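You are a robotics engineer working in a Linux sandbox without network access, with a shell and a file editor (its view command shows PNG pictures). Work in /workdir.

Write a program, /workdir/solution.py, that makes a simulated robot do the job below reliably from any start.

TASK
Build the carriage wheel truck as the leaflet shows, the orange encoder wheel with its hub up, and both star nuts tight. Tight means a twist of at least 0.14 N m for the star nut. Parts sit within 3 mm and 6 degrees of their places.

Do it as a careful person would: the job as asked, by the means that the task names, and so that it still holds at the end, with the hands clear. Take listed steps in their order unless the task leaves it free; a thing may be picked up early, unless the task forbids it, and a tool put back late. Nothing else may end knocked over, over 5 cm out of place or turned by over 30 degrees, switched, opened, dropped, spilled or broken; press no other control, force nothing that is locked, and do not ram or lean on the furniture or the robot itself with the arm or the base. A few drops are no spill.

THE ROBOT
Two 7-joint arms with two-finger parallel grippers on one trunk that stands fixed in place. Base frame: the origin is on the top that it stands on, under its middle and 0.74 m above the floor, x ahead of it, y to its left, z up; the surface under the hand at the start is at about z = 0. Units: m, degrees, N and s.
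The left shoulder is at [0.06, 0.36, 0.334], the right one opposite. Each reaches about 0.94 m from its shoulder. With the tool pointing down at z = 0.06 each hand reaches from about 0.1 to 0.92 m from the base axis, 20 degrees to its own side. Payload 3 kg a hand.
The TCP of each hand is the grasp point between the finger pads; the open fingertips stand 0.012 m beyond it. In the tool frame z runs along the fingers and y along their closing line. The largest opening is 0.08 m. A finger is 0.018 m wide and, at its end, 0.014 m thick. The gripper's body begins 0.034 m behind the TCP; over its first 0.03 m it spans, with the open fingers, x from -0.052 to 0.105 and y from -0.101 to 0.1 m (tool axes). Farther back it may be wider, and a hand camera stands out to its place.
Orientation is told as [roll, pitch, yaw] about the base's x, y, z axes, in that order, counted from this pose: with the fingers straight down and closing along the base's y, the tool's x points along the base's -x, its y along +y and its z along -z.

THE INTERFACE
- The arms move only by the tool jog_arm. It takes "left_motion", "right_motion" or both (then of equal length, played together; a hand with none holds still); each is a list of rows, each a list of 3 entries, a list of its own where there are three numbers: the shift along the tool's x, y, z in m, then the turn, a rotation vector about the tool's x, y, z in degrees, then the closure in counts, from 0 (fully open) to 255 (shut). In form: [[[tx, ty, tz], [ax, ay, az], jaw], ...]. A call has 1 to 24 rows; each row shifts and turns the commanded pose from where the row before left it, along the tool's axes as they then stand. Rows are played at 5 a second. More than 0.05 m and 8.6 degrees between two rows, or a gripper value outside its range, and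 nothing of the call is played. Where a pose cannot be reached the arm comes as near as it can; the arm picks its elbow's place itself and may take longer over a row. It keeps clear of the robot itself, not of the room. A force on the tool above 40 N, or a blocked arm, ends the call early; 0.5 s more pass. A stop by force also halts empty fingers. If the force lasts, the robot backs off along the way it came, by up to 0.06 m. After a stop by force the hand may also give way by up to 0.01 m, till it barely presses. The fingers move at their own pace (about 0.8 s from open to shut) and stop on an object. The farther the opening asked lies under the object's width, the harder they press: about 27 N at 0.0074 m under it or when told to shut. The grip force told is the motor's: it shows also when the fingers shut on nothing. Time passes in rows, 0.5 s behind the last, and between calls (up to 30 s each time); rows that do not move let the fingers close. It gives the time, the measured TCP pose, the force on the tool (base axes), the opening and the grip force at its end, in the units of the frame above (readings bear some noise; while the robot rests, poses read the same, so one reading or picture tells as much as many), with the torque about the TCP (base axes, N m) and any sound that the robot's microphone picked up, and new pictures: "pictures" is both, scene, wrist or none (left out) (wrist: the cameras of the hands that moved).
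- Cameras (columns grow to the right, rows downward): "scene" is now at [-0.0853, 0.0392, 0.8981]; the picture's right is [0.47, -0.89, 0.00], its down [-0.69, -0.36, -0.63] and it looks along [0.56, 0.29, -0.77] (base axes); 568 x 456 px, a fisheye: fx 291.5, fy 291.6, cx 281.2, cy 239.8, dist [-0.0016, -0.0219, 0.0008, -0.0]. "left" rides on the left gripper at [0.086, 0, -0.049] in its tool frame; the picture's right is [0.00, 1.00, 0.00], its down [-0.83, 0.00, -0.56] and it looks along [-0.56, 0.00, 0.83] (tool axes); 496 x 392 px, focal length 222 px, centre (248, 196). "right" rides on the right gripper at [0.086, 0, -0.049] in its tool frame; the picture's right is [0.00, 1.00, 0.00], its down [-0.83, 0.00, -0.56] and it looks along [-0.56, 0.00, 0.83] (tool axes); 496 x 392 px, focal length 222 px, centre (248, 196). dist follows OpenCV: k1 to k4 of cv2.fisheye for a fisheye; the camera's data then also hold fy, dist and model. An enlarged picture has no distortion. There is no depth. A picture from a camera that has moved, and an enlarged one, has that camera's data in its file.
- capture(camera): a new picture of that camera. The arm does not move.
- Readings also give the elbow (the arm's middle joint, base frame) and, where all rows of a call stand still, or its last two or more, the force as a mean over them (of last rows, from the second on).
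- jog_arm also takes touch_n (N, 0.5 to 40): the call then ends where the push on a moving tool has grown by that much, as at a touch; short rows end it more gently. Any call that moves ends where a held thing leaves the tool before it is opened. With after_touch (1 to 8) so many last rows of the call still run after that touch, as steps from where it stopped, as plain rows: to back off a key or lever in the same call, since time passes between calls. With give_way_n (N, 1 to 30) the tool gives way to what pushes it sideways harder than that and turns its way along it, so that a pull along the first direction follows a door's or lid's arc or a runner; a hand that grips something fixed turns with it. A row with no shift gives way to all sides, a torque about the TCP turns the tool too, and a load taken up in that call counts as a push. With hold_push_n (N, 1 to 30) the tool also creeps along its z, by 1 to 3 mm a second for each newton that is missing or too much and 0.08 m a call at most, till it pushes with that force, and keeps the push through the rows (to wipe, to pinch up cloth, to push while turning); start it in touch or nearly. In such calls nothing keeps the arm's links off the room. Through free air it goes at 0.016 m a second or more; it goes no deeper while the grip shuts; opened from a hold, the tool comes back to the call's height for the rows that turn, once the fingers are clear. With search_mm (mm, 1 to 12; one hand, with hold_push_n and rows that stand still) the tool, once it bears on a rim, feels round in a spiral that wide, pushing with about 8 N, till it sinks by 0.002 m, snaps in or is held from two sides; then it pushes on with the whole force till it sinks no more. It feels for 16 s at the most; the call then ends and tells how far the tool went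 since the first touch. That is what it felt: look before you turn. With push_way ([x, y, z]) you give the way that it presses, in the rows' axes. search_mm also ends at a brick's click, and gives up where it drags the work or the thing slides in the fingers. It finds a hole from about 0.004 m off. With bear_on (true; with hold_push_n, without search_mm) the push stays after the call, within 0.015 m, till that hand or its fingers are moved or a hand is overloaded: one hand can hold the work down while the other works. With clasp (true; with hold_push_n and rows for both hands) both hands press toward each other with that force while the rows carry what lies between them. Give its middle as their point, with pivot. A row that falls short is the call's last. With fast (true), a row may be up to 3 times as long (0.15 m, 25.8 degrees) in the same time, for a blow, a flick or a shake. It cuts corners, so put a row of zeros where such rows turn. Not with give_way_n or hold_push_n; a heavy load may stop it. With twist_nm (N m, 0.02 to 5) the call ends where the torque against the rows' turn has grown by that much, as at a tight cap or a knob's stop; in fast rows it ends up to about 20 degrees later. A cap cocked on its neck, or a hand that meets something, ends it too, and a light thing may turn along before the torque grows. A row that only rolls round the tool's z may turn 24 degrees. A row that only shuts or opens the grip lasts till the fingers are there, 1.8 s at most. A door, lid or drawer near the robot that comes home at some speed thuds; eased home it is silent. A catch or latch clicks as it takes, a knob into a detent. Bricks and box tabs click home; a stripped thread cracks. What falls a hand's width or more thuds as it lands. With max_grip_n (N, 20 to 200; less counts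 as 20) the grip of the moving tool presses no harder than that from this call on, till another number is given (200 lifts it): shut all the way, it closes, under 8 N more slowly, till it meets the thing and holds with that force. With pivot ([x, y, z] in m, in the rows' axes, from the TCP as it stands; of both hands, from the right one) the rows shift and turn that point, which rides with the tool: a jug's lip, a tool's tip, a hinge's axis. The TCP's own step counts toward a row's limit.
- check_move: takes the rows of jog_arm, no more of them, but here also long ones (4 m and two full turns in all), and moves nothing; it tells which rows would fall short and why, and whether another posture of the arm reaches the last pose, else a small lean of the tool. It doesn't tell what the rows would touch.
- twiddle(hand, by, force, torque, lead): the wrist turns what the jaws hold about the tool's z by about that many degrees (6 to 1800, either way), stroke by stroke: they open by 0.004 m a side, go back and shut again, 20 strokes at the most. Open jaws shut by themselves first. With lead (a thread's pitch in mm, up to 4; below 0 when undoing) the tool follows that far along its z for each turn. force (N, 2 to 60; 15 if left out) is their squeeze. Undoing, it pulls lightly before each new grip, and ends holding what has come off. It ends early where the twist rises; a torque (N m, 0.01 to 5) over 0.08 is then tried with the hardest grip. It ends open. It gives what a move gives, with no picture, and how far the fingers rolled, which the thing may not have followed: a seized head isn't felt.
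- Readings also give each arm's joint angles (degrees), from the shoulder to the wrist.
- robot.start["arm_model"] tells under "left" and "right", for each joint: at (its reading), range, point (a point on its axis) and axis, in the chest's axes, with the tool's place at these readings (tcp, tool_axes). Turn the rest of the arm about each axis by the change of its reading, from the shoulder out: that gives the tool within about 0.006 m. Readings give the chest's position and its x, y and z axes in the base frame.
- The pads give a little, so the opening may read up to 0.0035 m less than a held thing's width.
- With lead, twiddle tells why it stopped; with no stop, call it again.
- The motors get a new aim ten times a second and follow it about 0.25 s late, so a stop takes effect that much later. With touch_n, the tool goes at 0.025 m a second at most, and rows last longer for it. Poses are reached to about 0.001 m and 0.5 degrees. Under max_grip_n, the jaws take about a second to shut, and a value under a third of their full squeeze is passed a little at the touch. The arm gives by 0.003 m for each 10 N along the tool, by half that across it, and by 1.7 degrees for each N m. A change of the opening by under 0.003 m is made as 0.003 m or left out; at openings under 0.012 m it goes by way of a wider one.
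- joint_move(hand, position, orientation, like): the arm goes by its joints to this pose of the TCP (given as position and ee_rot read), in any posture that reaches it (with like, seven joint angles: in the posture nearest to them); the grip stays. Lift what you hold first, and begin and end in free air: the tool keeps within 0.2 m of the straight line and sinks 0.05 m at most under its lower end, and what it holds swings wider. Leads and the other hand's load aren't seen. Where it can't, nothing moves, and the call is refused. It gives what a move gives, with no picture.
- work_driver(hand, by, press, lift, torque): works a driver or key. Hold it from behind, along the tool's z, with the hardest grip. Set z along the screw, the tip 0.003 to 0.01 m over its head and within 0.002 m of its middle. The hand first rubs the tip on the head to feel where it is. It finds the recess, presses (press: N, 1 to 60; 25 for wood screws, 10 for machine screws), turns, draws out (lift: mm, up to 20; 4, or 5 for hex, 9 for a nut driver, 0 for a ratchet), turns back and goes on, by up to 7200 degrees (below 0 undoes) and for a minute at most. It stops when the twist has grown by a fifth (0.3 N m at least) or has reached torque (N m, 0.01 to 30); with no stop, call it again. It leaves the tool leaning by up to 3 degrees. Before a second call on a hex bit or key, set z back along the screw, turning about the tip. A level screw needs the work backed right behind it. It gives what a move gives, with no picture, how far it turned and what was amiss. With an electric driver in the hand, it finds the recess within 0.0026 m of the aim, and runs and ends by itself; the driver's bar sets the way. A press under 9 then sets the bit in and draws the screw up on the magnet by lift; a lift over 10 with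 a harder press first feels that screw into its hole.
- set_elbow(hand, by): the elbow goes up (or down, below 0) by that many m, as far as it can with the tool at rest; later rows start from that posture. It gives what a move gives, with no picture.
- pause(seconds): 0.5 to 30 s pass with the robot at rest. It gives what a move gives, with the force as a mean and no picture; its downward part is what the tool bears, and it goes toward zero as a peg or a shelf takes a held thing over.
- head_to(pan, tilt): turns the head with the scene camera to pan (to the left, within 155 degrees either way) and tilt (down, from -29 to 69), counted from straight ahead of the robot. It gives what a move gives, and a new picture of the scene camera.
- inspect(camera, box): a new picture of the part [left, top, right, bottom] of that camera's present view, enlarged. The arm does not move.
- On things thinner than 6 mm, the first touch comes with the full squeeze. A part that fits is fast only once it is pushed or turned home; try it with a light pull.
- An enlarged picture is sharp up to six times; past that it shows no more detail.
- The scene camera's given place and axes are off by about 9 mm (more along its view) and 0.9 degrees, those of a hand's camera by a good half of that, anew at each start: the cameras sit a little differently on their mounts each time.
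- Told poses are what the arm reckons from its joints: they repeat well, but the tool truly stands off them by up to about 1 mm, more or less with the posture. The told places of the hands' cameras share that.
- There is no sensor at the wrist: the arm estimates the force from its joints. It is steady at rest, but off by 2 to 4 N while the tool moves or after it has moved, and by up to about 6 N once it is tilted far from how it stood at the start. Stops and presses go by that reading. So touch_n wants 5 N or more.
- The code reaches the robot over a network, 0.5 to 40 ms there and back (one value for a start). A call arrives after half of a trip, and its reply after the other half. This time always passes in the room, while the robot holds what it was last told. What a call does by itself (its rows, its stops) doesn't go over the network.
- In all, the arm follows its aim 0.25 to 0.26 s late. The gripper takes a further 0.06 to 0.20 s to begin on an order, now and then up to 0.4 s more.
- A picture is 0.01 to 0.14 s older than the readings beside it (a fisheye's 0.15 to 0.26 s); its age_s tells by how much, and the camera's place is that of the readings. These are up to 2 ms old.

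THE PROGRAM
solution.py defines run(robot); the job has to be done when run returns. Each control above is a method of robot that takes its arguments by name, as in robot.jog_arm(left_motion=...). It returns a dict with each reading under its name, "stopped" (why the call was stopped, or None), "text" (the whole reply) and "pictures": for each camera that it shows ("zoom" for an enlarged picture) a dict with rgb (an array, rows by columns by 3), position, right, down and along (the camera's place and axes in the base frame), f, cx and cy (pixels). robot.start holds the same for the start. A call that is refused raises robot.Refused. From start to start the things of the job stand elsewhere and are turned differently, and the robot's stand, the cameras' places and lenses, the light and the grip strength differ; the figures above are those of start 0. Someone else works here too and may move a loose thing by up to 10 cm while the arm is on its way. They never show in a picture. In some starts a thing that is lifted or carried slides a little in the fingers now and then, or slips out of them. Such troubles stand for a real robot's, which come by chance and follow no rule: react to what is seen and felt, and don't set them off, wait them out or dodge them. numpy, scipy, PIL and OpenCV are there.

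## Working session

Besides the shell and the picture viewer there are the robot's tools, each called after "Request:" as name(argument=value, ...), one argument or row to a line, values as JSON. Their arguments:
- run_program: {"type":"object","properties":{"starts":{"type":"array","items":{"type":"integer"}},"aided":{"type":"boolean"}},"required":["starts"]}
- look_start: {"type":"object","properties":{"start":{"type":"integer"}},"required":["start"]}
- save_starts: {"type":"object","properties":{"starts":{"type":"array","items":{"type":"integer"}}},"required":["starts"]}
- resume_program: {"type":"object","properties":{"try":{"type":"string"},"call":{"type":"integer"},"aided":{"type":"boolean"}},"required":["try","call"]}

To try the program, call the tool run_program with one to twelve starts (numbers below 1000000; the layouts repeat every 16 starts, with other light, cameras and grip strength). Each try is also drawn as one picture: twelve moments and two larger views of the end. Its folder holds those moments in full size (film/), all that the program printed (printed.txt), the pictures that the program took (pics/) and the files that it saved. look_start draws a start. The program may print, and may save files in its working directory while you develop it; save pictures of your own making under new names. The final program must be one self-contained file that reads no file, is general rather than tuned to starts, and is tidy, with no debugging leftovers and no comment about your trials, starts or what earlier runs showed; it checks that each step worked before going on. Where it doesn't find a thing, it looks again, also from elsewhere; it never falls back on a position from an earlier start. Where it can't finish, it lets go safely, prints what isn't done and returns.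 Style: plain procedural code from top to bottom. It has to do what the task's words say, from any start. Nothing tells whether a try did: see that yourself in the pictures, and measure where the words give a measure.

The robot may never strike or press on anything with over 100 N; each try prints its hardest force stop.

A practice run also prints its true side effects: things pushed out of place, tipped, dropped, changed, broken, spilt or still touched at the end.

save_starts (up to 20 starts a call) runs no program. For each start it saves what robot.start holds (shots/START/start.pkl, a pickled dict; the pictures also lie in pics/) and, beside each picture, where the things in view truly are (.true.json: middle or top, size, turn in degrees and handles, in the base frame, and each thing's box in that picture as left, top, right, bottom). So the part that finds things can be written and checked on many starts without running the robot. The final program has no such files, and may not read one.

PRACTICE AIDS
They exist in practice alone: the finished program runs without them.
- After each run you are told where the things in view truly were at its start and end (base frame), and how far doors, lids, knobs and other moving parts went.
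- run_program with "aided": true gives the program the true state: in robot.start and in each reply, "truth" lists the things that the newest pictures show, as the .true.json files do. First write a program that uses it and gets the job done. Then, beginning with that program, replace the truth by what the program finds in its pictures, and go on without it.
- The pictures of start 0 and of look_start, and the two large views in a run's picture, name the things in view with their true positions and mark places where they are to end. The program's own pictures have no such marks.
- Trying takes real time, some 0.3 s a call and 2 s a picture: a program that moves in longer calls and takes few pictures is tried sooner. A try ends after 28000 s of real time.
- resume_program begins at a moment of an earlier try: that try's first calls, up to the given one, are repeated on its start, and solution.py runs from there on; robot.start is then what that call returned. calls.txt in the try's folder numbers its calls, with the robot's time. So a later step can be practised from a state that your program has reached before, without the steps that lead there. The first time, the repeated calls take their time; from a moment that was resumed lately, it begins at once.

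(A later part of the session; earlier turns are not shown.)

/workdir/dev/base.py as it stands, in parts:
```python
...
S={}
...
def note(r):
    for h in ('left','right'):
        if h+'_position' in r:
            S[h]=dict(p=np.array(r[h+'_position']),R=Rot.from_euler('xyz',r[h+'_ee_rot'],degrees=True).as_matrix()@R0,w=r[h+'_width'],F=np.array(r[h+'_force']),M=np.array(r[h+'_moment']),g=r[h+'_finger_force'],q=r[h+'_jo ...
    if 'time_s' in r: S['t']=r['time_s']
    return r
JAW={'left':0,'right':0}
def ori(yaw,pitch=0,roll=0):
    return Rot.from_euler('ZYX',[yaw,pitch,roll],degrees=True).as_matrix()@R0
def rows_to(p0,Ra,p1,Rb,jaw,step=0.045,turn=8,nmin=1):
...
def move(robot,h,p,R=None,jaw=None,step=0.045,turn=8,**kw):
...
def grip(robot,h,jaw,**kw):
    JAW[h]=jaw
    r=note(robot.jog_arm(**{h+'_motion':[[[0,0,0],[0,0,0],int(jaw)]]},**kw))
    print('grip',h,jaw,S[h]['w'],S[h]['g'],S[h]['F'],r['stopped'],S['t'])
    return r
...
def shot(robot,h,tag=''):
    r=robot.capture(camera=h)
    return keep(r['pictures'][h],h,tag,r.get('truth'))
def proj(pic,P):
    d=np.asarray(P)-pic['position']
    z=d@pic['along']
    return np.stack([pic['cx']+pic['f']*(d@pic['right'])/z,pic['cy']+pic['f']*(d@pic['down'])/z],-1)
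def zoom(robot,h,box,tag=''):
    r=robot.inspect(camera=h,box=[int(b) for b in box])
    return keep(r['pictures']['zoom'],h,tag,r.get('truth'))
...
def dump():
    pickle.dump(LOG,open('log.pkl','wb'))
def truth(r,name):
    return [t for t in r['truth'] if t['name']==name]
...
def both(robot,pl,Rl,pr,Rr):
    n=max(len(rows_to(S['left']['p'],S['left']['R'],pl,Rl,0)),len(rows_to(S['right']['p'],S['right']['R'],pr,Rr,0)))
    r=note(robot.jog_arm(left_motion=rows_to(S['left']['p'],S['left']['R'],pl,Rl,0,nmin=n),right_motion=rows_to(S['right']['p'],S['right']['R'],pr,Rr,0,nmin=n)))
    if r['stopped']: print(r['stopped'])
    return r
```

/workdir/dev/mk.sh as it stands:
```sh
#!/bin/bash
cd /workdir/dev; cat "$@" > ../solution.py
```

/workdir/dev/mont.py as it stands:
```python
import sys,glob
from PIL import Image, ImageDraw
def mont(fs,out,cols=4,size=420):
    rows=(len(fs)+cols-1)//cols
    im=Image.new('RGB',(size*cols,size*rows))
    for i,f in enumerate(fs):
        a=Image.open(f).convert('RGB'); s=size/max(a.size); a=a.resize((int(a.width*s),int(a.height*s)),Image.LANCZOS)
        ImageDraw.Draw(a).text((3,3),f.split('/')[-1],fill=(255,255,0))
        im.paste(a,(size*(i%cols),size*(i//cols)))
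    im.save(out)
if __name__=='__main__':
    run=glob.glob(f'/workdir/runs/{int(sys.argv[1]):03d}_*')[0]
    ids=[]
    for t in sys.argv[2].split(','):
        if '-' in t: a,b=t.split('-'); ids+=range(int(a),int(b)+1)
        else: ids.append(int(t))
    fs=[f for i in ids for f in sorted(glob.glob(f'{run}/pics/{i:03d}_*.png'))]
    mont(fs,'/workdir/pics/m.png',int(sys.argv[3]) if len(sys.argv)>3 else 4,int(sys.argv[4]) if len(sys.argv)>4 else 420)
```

View /workdir/pics/o0.png

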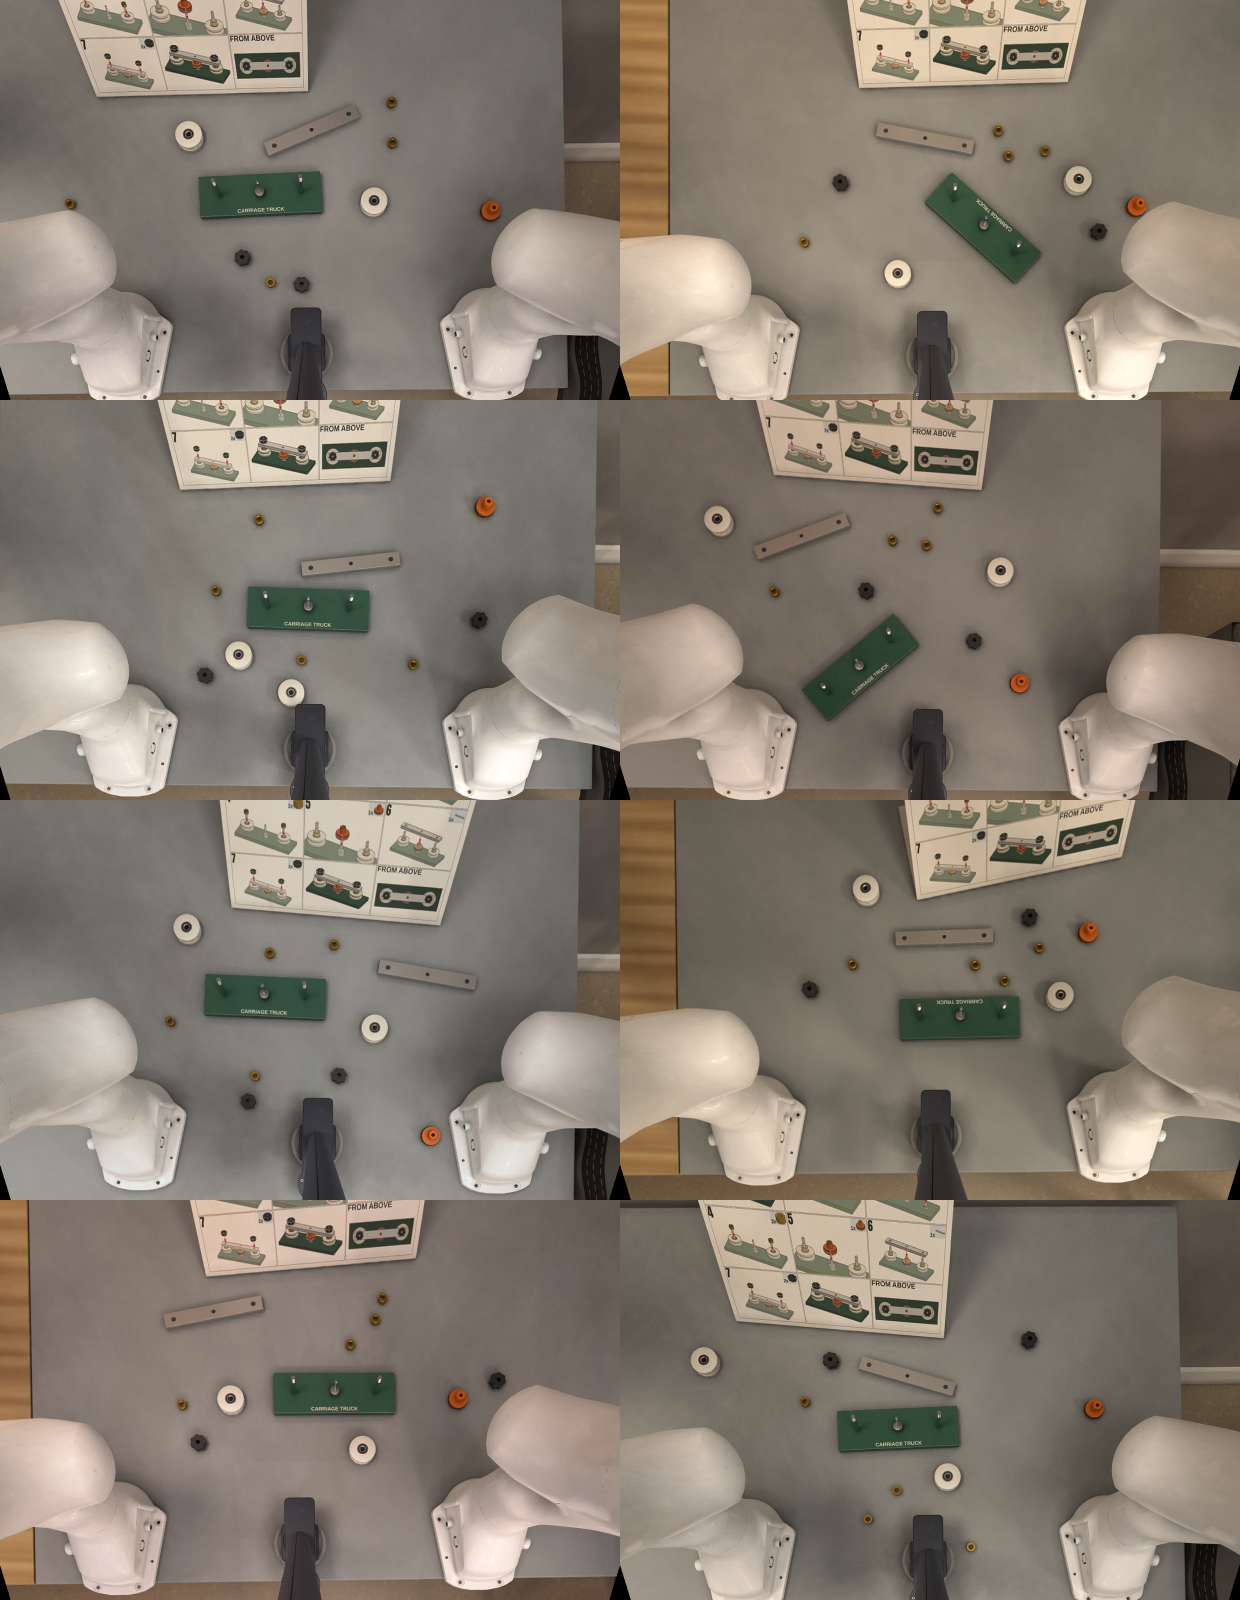

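View /workdir/pics/o1.png

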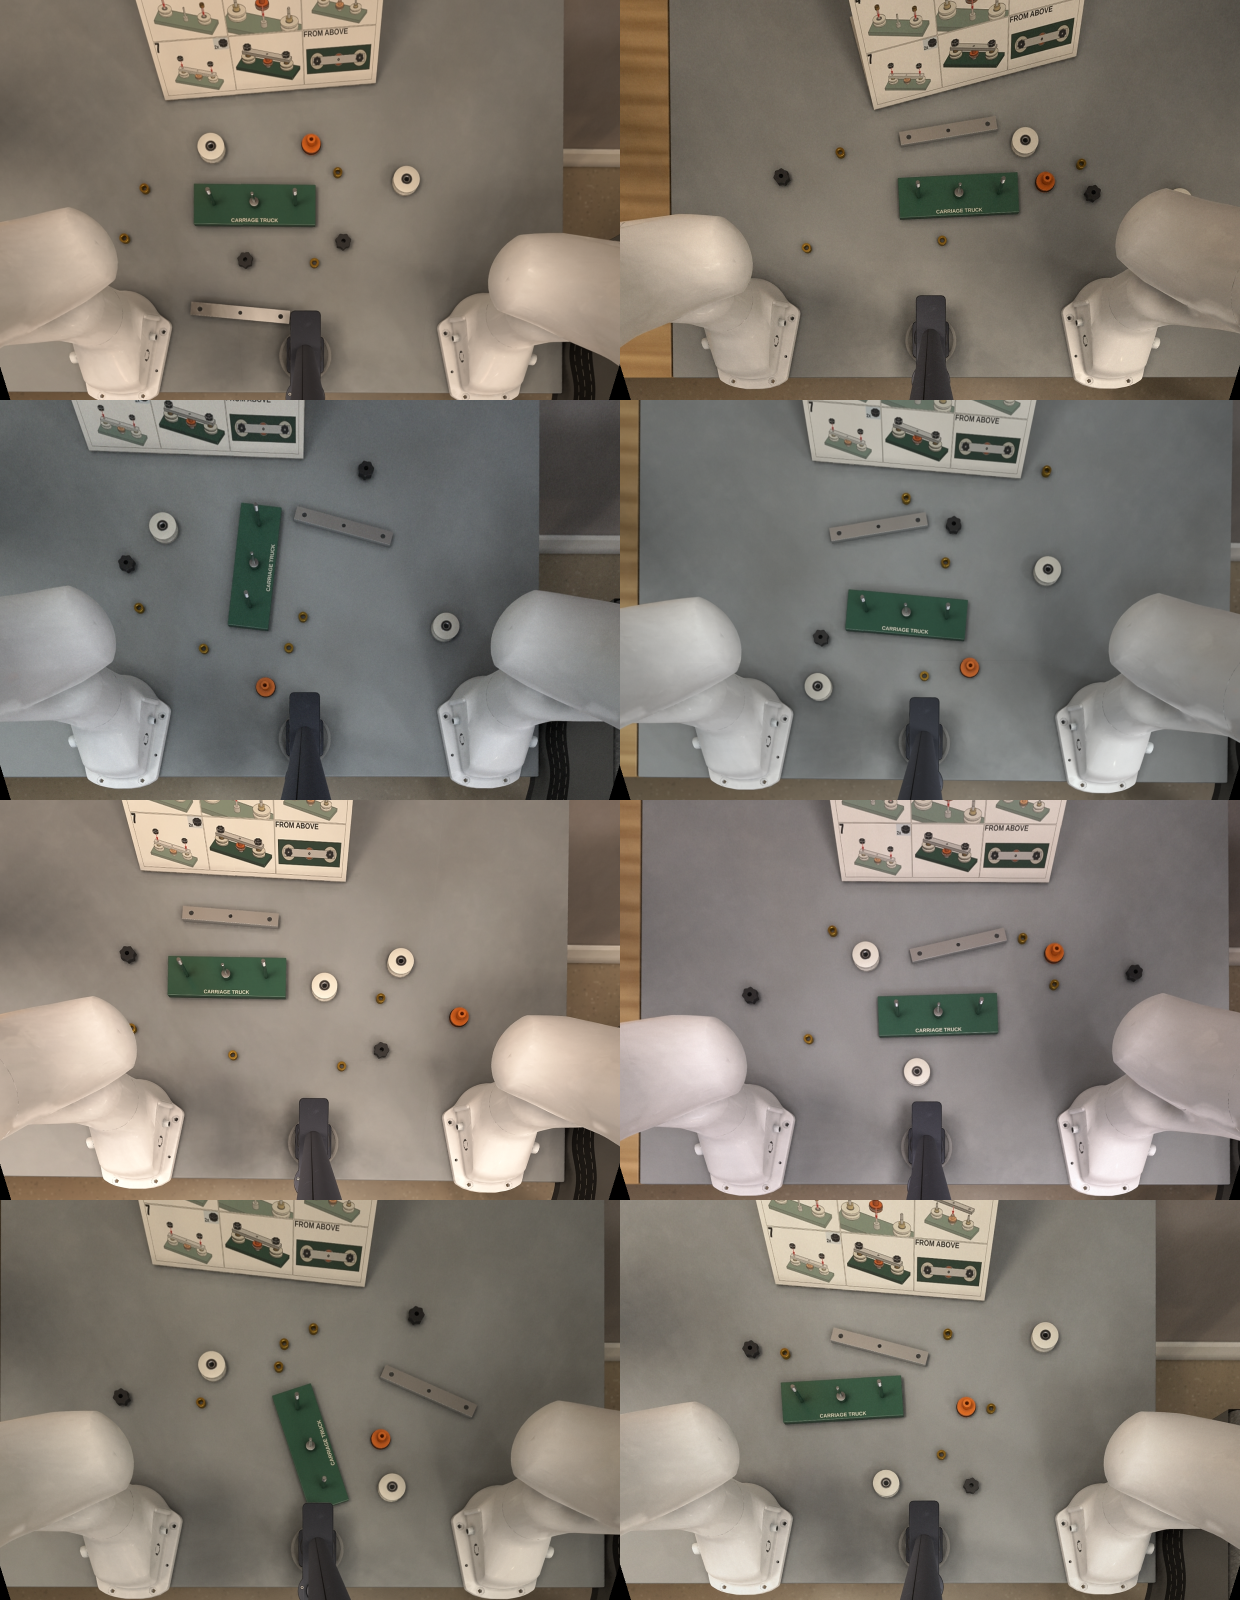

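```bash
cd /workdir/dev; cat > e3.py <<'EOF'
def run(robot):
    note(robot.start)
    up=lambda h: np.array([min(S[h]['p'][0],0.55),S[h]['p'][1],0.40])
    both(robot,up('left'),ori(0),up('right'),ori(0))
    both(robot,[0.33,0.70,0.42],ori(45),[0.33,-0.70,0.42],ori(-45))
    places=[(0.021,-0.228),(0.029,-0.086),(0.113,0.213),(0.148,0.209),(0.234,0.373),(0.25,-0.334),(0.088,0.129),(0.115,0.038),(0.139,0.008),(0.175,-0.205),(0.279,-0.496),(0.224,-0.278),(0.114,0.188),(0.125,-0.012)]
    out={}
    for h,sg in (('left',1),('right',-1)):
        move(robot,h,[0.38,sg*0.2,0.3],ori(-sg*25))
        t0=time.time()
        for P in places:
            head=np.degrees(np.arctan2(P[1]-sg*0.36,P[0]-0.06))
            line=''
            for pitch in (0,15,30,45):
                for dy in range(-90,181,30):
                    yaw=head-sg*dy
                    y0=-sg*25
                    Rm=ori((y0+yaw)/2,pitch/2);R=ori(yaw,pitch)
                    hov=np.array([*P,0.12])-R[:,2]*0.0; mid=(S[h]['p']+hov)/2
                    rows=rows_to(S[h]['p'],S[h]['R'],mid,Rm,0,5,400)+rows_to(mid,Rm,hov,R,0,5,400)+rows_to(hov,R,[*P,0.015],R,0,5,400)
                    t=robot.check_move(**{h+'_motion':rows})['text']
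                    out[h,P,pitch,dy]=t
                    line+='#' if 'short' not in t else 'a' if 'another posture' in t else '.' if 'no clear posture' in t else '?'
                line+=' '
            print(h[0],'%6.3f %6.3f'%P,line)
        print(time.time()-t0)
        if h=='right':
            move(robot,h,[0.22,-0.05,0.25],ori(150,-40))
            shot(robot,h)
            move(robot,h,[0.10,-0.1,0.25],ori(100,-30))
            shot(robot,h)
        move(robot,h,[0.38,sg*0.2,0.3],ori(-sg*25))
        move(robot,h,[0.33,sg*0.7,0.42],ori(sg*45))
    pickle.dump(out,open('reach.pkl','wb'))
    dump()
EOF
./mk.sh base.py e3.py
```

```text
(no output)
```

Request:
run_program(
  starts=[6],
)

```text
start 6: the program ran to its end; ended at 30 s after 1132 calls; force stops 0; side effects: none; picture: runs/008_start6/film.png
truly, at the start (base frame, m): truck plate middle [0.3, -0.072, 0.038], turned -90.0 degrees; brass spacer middle [0.449, -0.157, 0.005], turned -98.0 degrees; grooved wheel middle [0.288, 0.133, 0.009], turned -64.0 degrees; brass spacer middle [0.491, -0.171, 0.005], turned -114.0 degrees; grooved wheel middle [0.188, -0.126, 0.009], turned -113.0 degrees; encoder wheel middle [0.29, -0.32, 0.013], turned -85.0 degrees; keeper bar middle [0.463, 0.165, 0.005], turned 101.0 degrees; star nut middle [0.204, 0.198, 0.008], turned 128.0 degrees; star nut middle [0.324, -0.399, 0.008], turned 58.0 degrees; leaflet middle [0.649, -0.022, 0.133], turned -85.0 degrees
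truly, at the end (base frame, m): truck plate middle [0.3, -0.072, 0.038], turned -90.0 degrees; grooved wheel middle [0.288, 0.133, 0.009], turned -64.0 degrees; brass spacer middle [0.491, -0.171, 0.005], turned -114.0 degrees; grooved wheel middle [0.188, -0.126, 0.009], turned -113.0 degrees; encoder wheel middle [0.29, -0.32, 0.013], turned -85.0 degrees; keeper bar middle [0.463, 0.165, 0.005], turned 101.0 degrees; star nut middle [0.204, 0.198, 0.008], turned 128.0 degrees; star nut middle [0.324, -0.399, 0.008], turned 58.0 degrees; eyelet bar middle [0.42, 0.85, 0.014], turned -96.0 degrees
move left [0.38 0.2  0.3 ] err [ 2.2  0.1 -1.1] 0.2 F [ 0.4 -0.9  0.7] w 0.08 t 8.5
l  0.021 -0.228 .......... .......... .......... ........a# 
l  0.029 -0.086 .......aaa .a........ .#aaa..... .#..a..... 
l  0.113  0.213 ........aa .......... .......... ..###a.... 
l  0.148  0.209 ........aa .......... .a###a.... .#####.... 
l  0.234  0.373 ........aa .a..a..... .a###a.... .#####.... 
l  0.250 -0.334 ..a..aaaa. ##a..aaa.. ##........ #......... 
l  0.088  0.129 aaaaaaaaaa a#aa##aaaa ##.##.a.a. ##.#...... 
l  0.115  0.038 .#..####.. ###..###.. ###....... ###....... 
l  0.139  0.008 .######### ####.####. ####.#.#.. ####...... 
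l  0.175 -0.205 #..####..# #...aa...# ##.......# ##......## 
l  0.279 -0.496 .......... .......... .......... .......... 
l  0.224 -0.278 .#..####.. .#...a.... ##........ ##........ 
l  0.114  0.188 ........aa ..a..a..a. .####a.... .#####.... 
l  0.125 -0.012 ..#..####. ####.####. ####...... ####...... 
132.69817972183228
move left [0.38 0.2  0.3 ] err [0.4 0.  0.2] 0.22 F [ 0.5 -0.3  0. ] w 0.08 t 10.5
move left [0.33 0.7  0.42] err [1.  0.1 0.4] 0.49 F [ 1.8 -1.1 -0.8] w 0.08 t 13.4
move right [ 0.38 -0.2   0.3 ] err [ 0.7 -0.9 -1. ] 0.25 F [ 0.9 -2.2 -0.9] w 0.08 t 16.5
r  0.021 -0.228 .......... .......... .......... ..##...... 
r  0.029 -0.086 ..###...#. ........a. ........aa ........a. 
r  0.113  0.213 .......... .......... ........#. ........## 
r  0.148  0.209 ...###.... #........# #........# #.......## 
r  0.234  0.373 ..a..aaaa. ..#....... #......... #......... 
r  0.250 -0.334 .a..a..aaa .aaaaa..aa .#####.... .#####.... 
r  0.088  0.129 ########## ###aa##### ##aaaa.#.# ##a..a.a.. 
r  0.115  0.038 #.##.####a ####..###. ####...... ####...... 
r  0.139  0.008 ########## ####.####. ####.#.... ####...... 
r  0.175 -0.205 .....a.aaa .aaaaa..aa .#####.... .#####.... 
r  0.279 -0.496 aaaaaaaaaa #######aaa #######aaa #######aa. 
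r  0.224 -0.278 ........aa .aa..a..a. .a####.... .#####.... 
r  0.114  0.188 ..aaaa.... ........#. ........## #........# 
r  0.125 -0.012 .##.#####. ###..###.. ###..#.... ###....... 
107.10399460792542
move right [ 0.22 -0.05  0.25] err [-0.4 -0.3  0.3] 0.28 F [ 0.8 -0.8  0.6] w 0.08 t 21.6
move right [ 0.1  -0.1   0.25] err [56.4 22.8  0.2] 23.69 F [-0.1 -0.7  0.6] w 0.08 t 23.3
move right [ 0.38 -0.2   0.3 ] err [-0.8  0.1 -0.1] 0.32 F [-0.2 -0.8 -0.3] w 0.08 t 26.4
move right [ 0.33 -0.7   0.42] err [ 0.6  1.1 -1.3] 0.2 F [-0.1  0.  -1.1] w 0.08 t 30.2
```

```bash
cd /workdir; cat runs/008*/printed.txt | head -8; python3 dev/mont.py 8 1-9999 3 560
```

```text
move left [0.38 0.2  0.3 ] err [ 2.2  0.1 -1.1] 0.2 F [ 0.4 -0.9  0.7] w 0.08 t 8.5
l  0.021 -0.228 .......... .......... .......... ........a# 
l  0.029 -0.086 .......aaa .a........ .#aaa..... .#..a..... 
l  0.113  0.213 ........aa .......... .......... ..###a.... 
l  0.148  0.209 ........aa .......... .a###a.... .#####.... 
l  0.234  0.373 ........aa .a..a..... .a###a.... .#####.... 
l  0.250 -0.334 ..a..aaaa. ##a..aaa.. ##........ #......... 
l  0.088  0.129 aaaaaaaaaa a#aa##aaaa ##.##.a.a. ##.#...... 
```

View /workdir/pics/m.png

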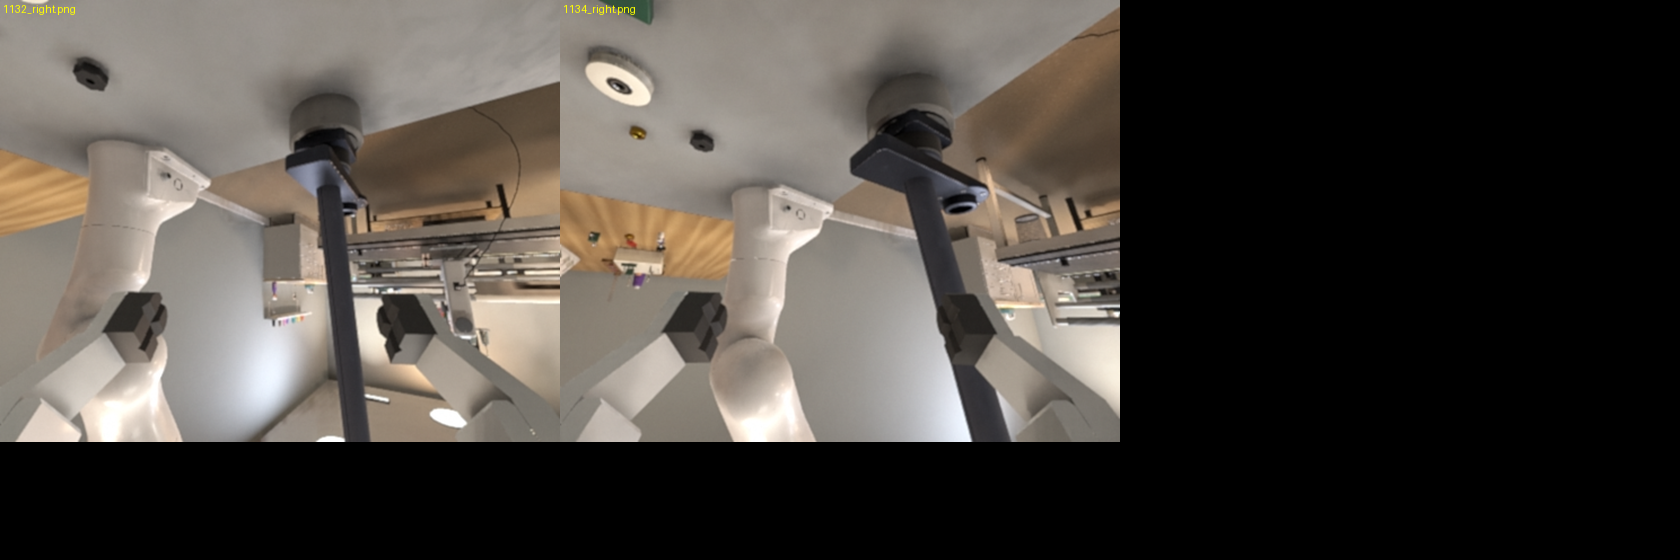

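```bash
cd /workdir/dev; cat > a1.py <<'EOF'
exec(open('base.py').read())
np.set_printoptions(suppress=True,precision=2,linewidth=200)
def mount(pic,p,R):
    C=np.stack([pic['right'],pic['down'],pic['along']],1)
    return R.T@(pic['position']-p)*1000,Rot.from_matrix(R.T@C).as_euler('xyz',degrees=True)
L=pickle.load(open('../runs/005_start7/log.pkl','rb'))
for l in L:
    if l['pic']['rgb'].shape[1]==496 and l['pic']['f']<230: print(l['S']['p'],*mount(l['pic'],l['S']['p'],l['S']['R']))
    else: print('   zoom',l['pic']['f'],l['pic']['cx'],l['pic']['cy'],l['pic']['rgb'].shape)
for s in range(0,16,2):
    d=pickle.load(open(f'../shots/{s}/start.pkl','rb'));note(d)
    print(s,*[x for h in ('left','right') for x in mount(d['pictures'][h],S[h]['p'],S[h]['R'])])
o=pickle.load(open('../runs/008_start6/reach.pkl','rb'))
for k,v in o.items():
    if k[0]=='right' and k[1] in((0.114,0.188),(0.021,-0.228)) and k[2] in (0,45) and abs(k[3])<=30: print(k,v[28:200])
EOF
python3 a1.py
```

```text
[ 0.35 -0.2   0.3 ] [ 85.44   1.21 -49.95] [-34.17   0.13  90.02]
[ 0.35 -0.2   0.3 ] [ 85.7   1.  -49.5] [-34.2    0.11  89.97]
   zoom 423.4 248.0 18.1 (392, 496, 3)
   zoom 1035.7 248.0 -312.7 (392, 496, 3)
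[ 0.35 -0.2   0.3 ] [ 85.7   1.1 -49.5] [-34.21   0.1   89.96]
   zoom 423.4 248.0 18.1 (392, 496, 3)
   zoom 1035.7 248.0 -312.7 (392, 496, 3)
[ 0.35 -0.2   0.3 ] [ 85.8   1.1 -49.5] [-34.21   0.1   89.96]
   zoom 423.4 248.0 18.1 (392, 496, 3)
   zoom 1035.7 248.0 -312.7 (392, 496, 3)
[ 0.35 -0.2   0.3 ] [ 85.8   1.1 -49.5] [-34.21   0.1   89.96]
   zoom 423.4 248.0 18.1 (392, 496, 3)
   zoom 1035.7 248.0 -312.7 (392, 496, 3)
[0.27 0.06 0.12] [ 85.8    0.91 -49.7 ] [-34.21   0.12  89.95]
   zoom 621.4 589.6 182.0 (392, 496, 3)
   zoom 621.4 250.8 182.0 (392, 496, 3)
   zoom 621.4 -85.2 182.0 (392, 496, 3)
[ 0.25 -0.02  0.1 ] [ 85.61   1.16 -49.94] [-34.16   0.01  89.99]
   zoom 1035.7 266.7 -144.7 (392, 496, 3)
[ 0.25 -0.1   0.25] [ 87.01  -0.01 -49.75] [-34.09  -0.04  89.96]
[ 0.25 -0.06  0.23] [ 87.05  -0.49 -49.66] [-34.15  -0.01  89.91]
0 [ 86.12  -0.2  -48.55] [-34.24  -0.02  89.95] [ 84.6    0.15 -49.8 ] [-34.24  -0.03  89.96]
2 [ 85.7  -0.4 -49. ] [-34.25   0.01  89.95] [ 84.9   0.6 -49.9] [-34.19   0.05  89.95]
4 [ 86.3  -0.4 -48.5] [-34.28   0.09  90.02] [ 84.8    0.15 -50.1 ] [-34.29   0.13  90.06]
6 [ 86.39  -0.1  -48.65] [-34.23  -0.02  90.06] [ 85.09  -0.85 -49.95] [-34.19  -0.    90.  ]
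8 [ 86.2   -0.55 -48.8 ] [-34.19   0.03  90.03] [ 86.    -0.85 -49.4 ] [-34.22   0.01  90.08]
10 [ 85.88   0.25 -48.55] [-34.27  -0.04  90.11] [ 86.99   0.15 -49.75] [-34.28  -0.05  90.05]
12 [ 86.3   0.  -48.7] [-34.24   0.08  89.97] [ 86.4  -1.  -50. ] [-34.24   0.05  90.  ]
14 [ 85.6   0.2 -48.6] [-34.28  -0.01  90.  ] [ 86.    1.2 -49.6] [-34.34   0.    89.95]
('right', (0.021, -0.228), 0, -30)  row 1, 2, 3 (row 1: joint 2, 4 at its end (1 is at the shoulder); short by 0.04 m and 5.0 degrees; no clear posture reaches the last pose from here)
('right', (0.021, -0.228), 0, 0)  row 1, 2, 3 (row 1: joint 2, 4 at its end (1 is at the shoulder); short by 0.041 m and 8.0 degrees; no clear posture reaches the last pose from here)
('right', (0.021, -0.228), 0, 30)  row 1, 2, 3 (row 1: joint 2, 4 at its end (1 is at the shoulder); short by 0.04 m and 11.0 degrees; no clear posture reaches the last pose from here)
('right', (0.021, -0.228), 45, -30) 
('right', (0.021, -0.228), 45, 0) 
('right', (0.021, -0.228), 45, 30)  row 2, 3 (row 2: the arm would meet the robot's body; short by 0.08 m and 24.0 degrees; no clear posture reaches the last pose from here; it does with the tool turned by [
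('right', (0.114, 0.188), 0, -30)  row 2, 3 (row 2: the arm would meet the other arm; short by 0.008 m and 0.0 degrees; another posture of the arm reaches the last pose)
('right', (0.114, 0.188), 0, 0)  row 2, 3 (row 2: the arm would meet the other arm; short by 0.008 m and 1.0 degrees; another posture of the arm reaches the last pose)
('right', (0.114, 0.188), 0, 30)  row 2, 3 (row 2: the arm would meet the other arm; short by 0.008 m and 1.0 degrees; another posture of the arm reaches the last pose)
('right', (0.114, 0.188), 45, -30)  row 2, 3 (row 2: the arm would meet the other arm; short by 0.03 m and 3.0 degrees; no clear posture reaches the last pose from here)
('right', (0.114, 0.188), 45, 0)  row 2, 3 (row 2: the arm would meet the other arm; short by 0.088 m and 13.0 degrees; no clear posture reaches the last pose from here)
('right', (0.114, 0.188), 45, 30)  row 2, 3 (row 2: the arm would meet the other arm; short by 0.118 m and 24.0 degrees; no clear posture reaches the last pose from here)
```

```bash
cd /workdir/dev; cat >> base.py <<'EOF'
def zoom_pts(robot,h,pic,P,margin=10,tag=''):
    uv=proj(pic,P);lo=uv.min(0)-margin;hi=uv.max(0)+margin
    c=(lo+hi)/2;s=min(1,max((hi-lo)[0]/496,(hi-lo)[1]/392,1/6));half=np.array([248,196])*s
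    c=np.clip(c,half,np.array([496,392])-half)
    return zoom(robot,h,np.round([*(c-half),*(c+half)]),tag)
def box(c,r,z0,z1):
    return np.array([[c[0]+a*r,c[1]+b*r,z] for a in(-1,1) for b in(-1,1) for z in (z0,z1)])
def still(robot,h,n=1):
    return note(robot.jog_arm(**{h+'_motion':[[[0,0,0],[0,0,0],int(JAW[h])]]*n}))
_print=print
def print(*a,**k):
    if not (a and a[0] in('move','grip') and QUIET): _print(*a,**k)
QUIET=False
EOF
cat > e4.py <<'EOF'
QUIET=True
def run(robot):
    note(robot.start)
    things=list(robot.start['truth'])
    pl=truth(robot.start,'truck plate')[0]
    c=np.array(pl['centre']);a=np.radians(pl['yaw'])
    u=np.array([np.cos(a),np.sin(a),0]);v=np.array([-np.sin(a),np.cos(a),0])
    cor=np.array([[c[0],c[1],0]+u*i*0.12+v*j*0.04 for i in(-1,1) for j in(-1,1)])
    up=lambda h: np.array([min(S[h]['p'][0],0.55),S[h]['p'][1],0.40])
    both(robot,up('left'),ori(0),up('right'),ori(0))
    both(robot,[0.33,0.70,0.42],ori(45),[0.33,-0.70,0.42],ori(-45))
    for h,sg in (('left',1),('right',-1)):
        move(robot,h,[0.36,sg*0.2,0.3],ori(-sg*25))
        for j in (0,100,190):
            grip(robot,h,j)
            p=shot(robot,h,'fw')
            w=S[h]['w']/2
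            for s in ((-1,1) if j<190 else (0,)):
                zoom_pts(robot,h,p,S[h]['p']+np.array([[0,s*(w+0.004),0.002]])@S[h]['R'].T,50,'finger')
        grip(robot,h,0)
        for yaw,pitch,roll,z in ((-40,0,0,.14),(0,0,0,.12),(0,25,0,.16),(0,0,20,.16),(0,0,0,.22),(45,0,0,.14),(45,-15,0,.18),(90,0,0,.14),(130,0,0,.16)):
            R=ori(-sg*yaw,pitch,roll)
            d=R@np.array([-np.sin(np.radians(24)),0,np.cos(np.radians(24))])
            cam=np.array([c[0],c[1],0])+d*(z+0.05)/d[2]
            move(robot,h,cam-R@[0.086,0,-0.049],R); still(robot,h)
            p=shot(robot,h,'plate')
            zoom_pts(robot,h,p,cor,15,'platez')
        move(robot,h,[0.36,sg*0.2,0.2],ori(-sg*25))
        for t in things:
            P=np.array(t['centre'])
            if t['name'] in ('leaflet','truck plate','eyelet bar') or P[1]*sg<0 or np.hypot(P[0]-0.06,P[1]-sg*0.36)<0.24 or P[0]>0.46 or P[0]<0.15: continue
            head=np.degrees(np.arctan2(P[1]-sg*0.36,P[0]-0.06))
            move(robot,h,[P[0],P[1],0.13],ori(head*0.5))
            for z in (0.13,0.08):
                move(robot,h,[P[0],P[1],z]); still(robot,h)
                p=shot(robot,h,'w '+t['name'])
                zoom_pts(robot,h,p,box(P,t['size'][0]/2,0,t['size'][2]),8,'z '+t['name'])
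            move(robot,h,[P[0],P[1],0.14])
        move(robot,h,[0.36,sg*0.2,0.3],ori(-sg*25))
        move(robot,h,[0.33,sg*0.7,0.42],ori(sg*45))
    dump()
EOF
./mk.sh base.py e4.py
```

```text
(no output)
```

Request:
run_program(
  starts=[6,7,10,13],
  aided=true,
)

```text
start 6: the program ran to its end; ended at 99 s after 146 calls; force stops 0; side effects: none; picture: runs/009_start6/film.png
truly, at the start (base frame, m): truck plate middle [0.3, -0.072, 0.038], turned -90.0 degrees; brass spacer middle [0.449, -0.157, 0.005], turned -98.0 degrees; grooved wheel middle [0.288, 0.133, 0.009], turned -64.0 degrees; brass spacer middle [0.491, -0.171, 0.005], turned -114.0 degrees; grooved wheel middle [0.188, -0.126, 0.009], turned -113.0 degrees; encoder wheel middle [0.29, -0.32, 0.013], turned -85.0 degrees; keeper bar middle [0.463, 0.165, 0.005], turned 101.0 degrees; star nut middle [0.204, 0.198, 0.008], turned 128.0 degrees; star nut middle [0.324, -0.399, 0.008], turned 58.0 degrees; leaflet middle [0.649, -0.022, 0.133], turned -85.0 degrees
truly, at the end (base frame, m): truck plate middle [0.3, -0.072, 0.038], turned -90.0 degrees; brass spacer middle [0.281, 0.23, 0.005], turned -116.0 degrees; brass spacer middle [0.449, -0.157, 0.005], turned -98.0 degrees; grooved wheel middle [0.288, 0.133, 0.009], turned -64.0 degrees; brass spacer middle [0.491, -0.171, 0.005], turned -114.0 degrees; grooved wheel middle [0.188, -0.126, 0.009], turned -113.0 degrees; encoder wheel middle [0.29, -0.32, 0.013], turned -85.0 degrees; keeper bar middle [0.463, 0.165, 0.005], turned 101.0 degrees; star nut middle [0.204, 0.198, 0.008], turned 128.0 degrees; star nut middle [0.324, -0.399, 0.008], turned 58.0 degrees; eyelet bar middle [0.42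, 0.85, 0.014], turned -96.0 degrees

start 7: the program ran to its end; ended at 115 s after 166 calls; force stops 0; side effects: none; picture: runs/009_start7/film.png
truly, at the start (base frame, m): truck plate middle [0.267, 0.057, 0.038], turned -88.0 degrees; grooved wheel middle [0.405, 0.44, 0.009], turned 46.0 degrees; grooved wheel middle [0.169, -0.041, 0.009], turned -80.0 degrees; encoder wheel middle [0.305, -0.339, 0.013], turned 39.0 degrees; keeper bar middle [0.374, 0.037, 0.005], turned 73.0 degrees; star nut middle [0.406, 0.19, 0.008], turned -80.0 degrees; star nut middle [0.445, -0.21, 0.008], turned 177.0 degrees; leaflet middle [0.568, 0.163, 0.133], turned -95.0 degrees
truly, at the end (base frame, m): truck plate middle [0.267, 0.057, 0.038], turned -88.0 degrees; brass spacer middle [0.325, 0.244, 0.005], turned -55.0 degrees; grooved wheel middle [0.405, 0.44, 0.009], turned 46.0 degrees; grooved wheel middle [0.169, -0.041, 0.009], turned -80.0 degrees; encoder wheel middle [0.305, -0.339, 0.013], turned 39.0 degrees; keeper bar middle [0.374, 0.037, 0.005], turned 73.0 degrees; star nut middle [0.406, 0.19, 0.008], turned -80.0 degrees; star nut middle [0.445, -0.21, 0.008], turned 177.0 degrees

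start 10: the program ran to its end; ended at 100 s after 136 calls; force stops 0; side effects: none; picture: runs/009_start10/film.png
truly, at the start (base frame, m): truck plate middle [0.341, 0.097, 0.038], turned -7.0 degrees; grooved wheel middle [0.416, 0.275, 0.009], turned -35.0 degrees; grooved wheel middle [0.224, -0.278, 0.009], turned -158.0 degrees; encoder wheel middle [0.106, 0.077, 0.013], turned -75.0 degrees; keeper bar middle [0.423, -0.078, 0.005], turned 75.0 degrees; star nut middle [0.346, 0.347, 0.008], turned -166.0 degrees; star nut middle [0.532, -0.121, 0.008], turned -126.0 degrees; leaflet middle [0.66, 0.209, 0.133], turned -92.0 degrees
truly, at the end (base frame, m): truck plate middle [0.341, 0.097, 0.038], turned -7.0 degrees; brass spacer middle [0.261, 0.325, 0.005], turned 23.0 degrees; grooved wheel middle [0.416, 0.275, 0.009], turned -35.0 degrees; grooved wheel middle [0.224, -0.278, 0.009], turned -158.0 degrees; encoder wheel middle [0.106, 0.077, 0.013], turned -75.0 degrees; keeper bar middle [0.423, -0.078, 0.005], turned 75.0 degrees; star nut middle [0.346, 0.347, 0.008], turned -166.0 degrees; star nut middle [0.532, -0.121, 0.008], turned -126.0 degrees

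start 13: the program ran to its end; ended at 123 s after 186 calls; force stops 0; side effects: none; picture: runs/009_start13/film.png
truly, at the start (base frame, m): truck plate middle [0.27, -0.023, 0.038], turned -88.0 degrees; brass spacer middle [0.441, 0.19, 0.005], turned -42.0 degrees; grooved wheel middle [0.387, 0.122, 0.009], turned -180.0 degrees; brass spacer middle [0.428, -0.195, 0.005], turned -180.0 degrees; grooved wheel middle [0.154, 0.019, 0.009], turned -131.0 degrees; encoder wheel middle [0.398, -0.259, 0.013], turned -172.0 degrees; keeper bar middle [0.412, -0.064, 0.005], turned -77.0 degrees; star nut middle [0.307, 0.352, 0.008], turned 7.0 degrees; star nut middle [0.357, -0.42, 0.008], turned 146.0 degrees; leaflet middle [0.64, -0.038, 0.133], turned -90.0 degrees
truly, at the end (base frame, m): truck plate middle [0.27, -0.023, 0.038], turned -88.0 degrees; brass spacer middle [0.441, 0.19, 0.005], turned -42.0 degrees; brass spacer middle [0.221, 0.237, 0.005], turned -79.0 degrees; grooved wheel middle [0.387, 0.122, 0.009], turned -180.0 degrees; brass spacer middle [0.335, -0.259, 0.005], turned 73.0 degrees; grooved wheel middle [0.154, 0.019, 0.009], turned -131.0 degrees; encoder wheel middle [0.398, -0.259, 0.013], turned -172.0 degrees; keeper bar middle [0.412, -0.064, 0.005], turned -77.0 degrees; star nut middle [0.307, 0.352, 0.008], turned 7.0 degrees; star nut middle [0.357, -0.42, 0.008], turned 146.0 degrees
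```

```bash
cd /workdir; cat > dev/lm.py <<'EOF'
import sys,glob,pickle,numpy as np,cv2
def grid(ims,cols,size=None,out='/workdir/pics/m.png'):
    size=size or 496
    hh=int(size*392/496)
    rows=(len(ims)+cols-1)//cols
    G=np.zeros((hh*rows,size*cols,3),np.uint8)
    for i,a in enumerate(ims):
        s=min(size/a.shape[1],hh/a.shape[0]); a=cv2.resize(a,None,fx=s,fy=s,interpolation=cv2.INTER_AREA)
        G[hh*(i//cols):,size*(i%cols):][:a.shape[0],:a.shape[1]]=a
    cv2.imwrite(out,G[...,::-1])
def load(run,start):
    return pickle.load(open(f'/workdir/runs/{run:03d}_start{start}/log.pkl','rb'))
EOF
cd dev; python3 -c "
from lm import *
ims=[]
for s in (6,7,10,13):
    L=load(9,s); f=[l['pic']['rgb'] for l in L if l['tag']=='finger']
    ims+=[f[0],f[4],f[6],f[9]]
grid(ims,4,420)
"
```

```text
(no output)
```

View /workdir/pics/m.png

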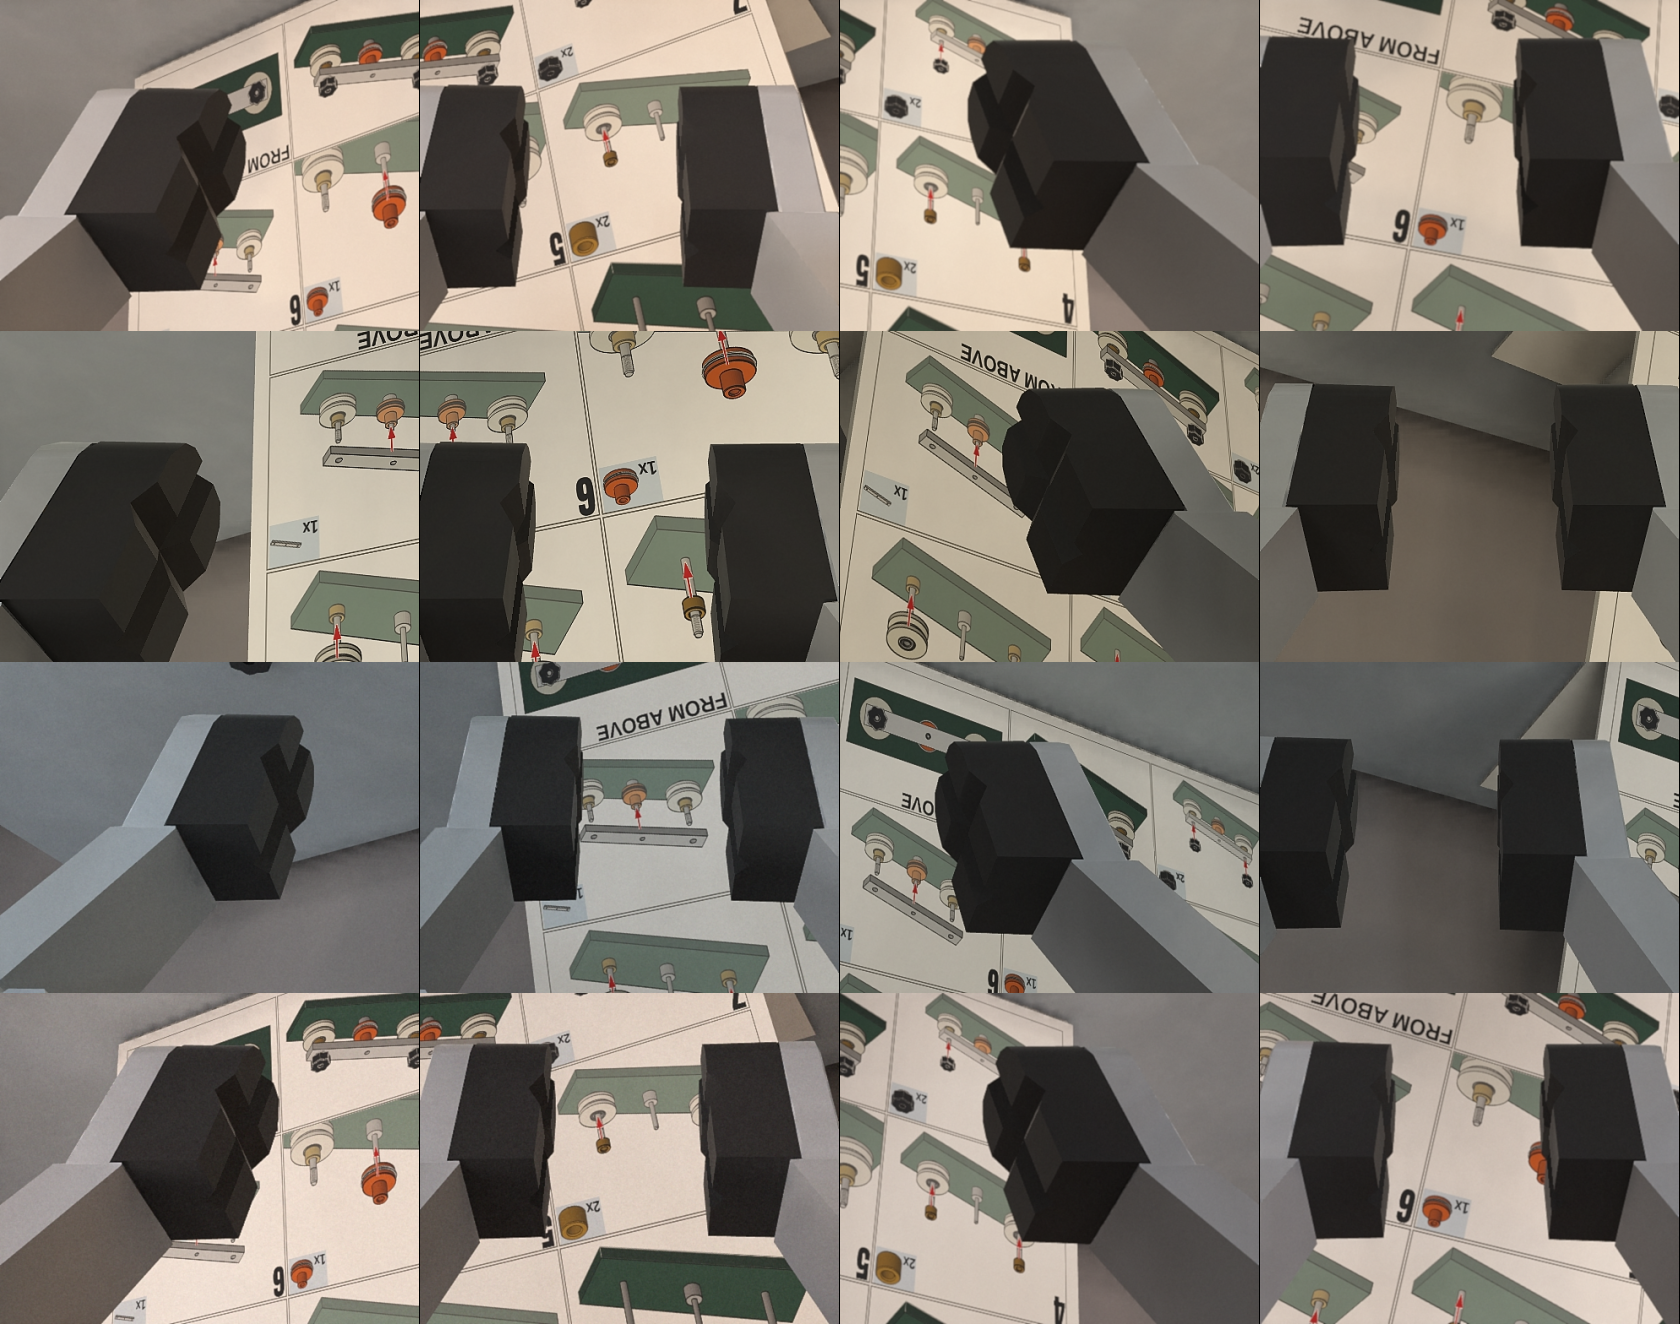

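```bash
cd /workdir/dev; python3 -c "
from lm import *
ims=[]
for n in ('brass spacer','grooved wheel','encoder wheel','star nut','keeper bar'):
    f=[]
    for s in (6,7,10,13):
        L=load(9,s); g=[l['pic']['rgb'] for l in L if l['tag']=='z '+n]
        f+=g[1:2]
    f+=g[0::2][::-1]*3
    ims+=f[:4]
grid(ims,4,420)
"
```

```text
(no output)
```

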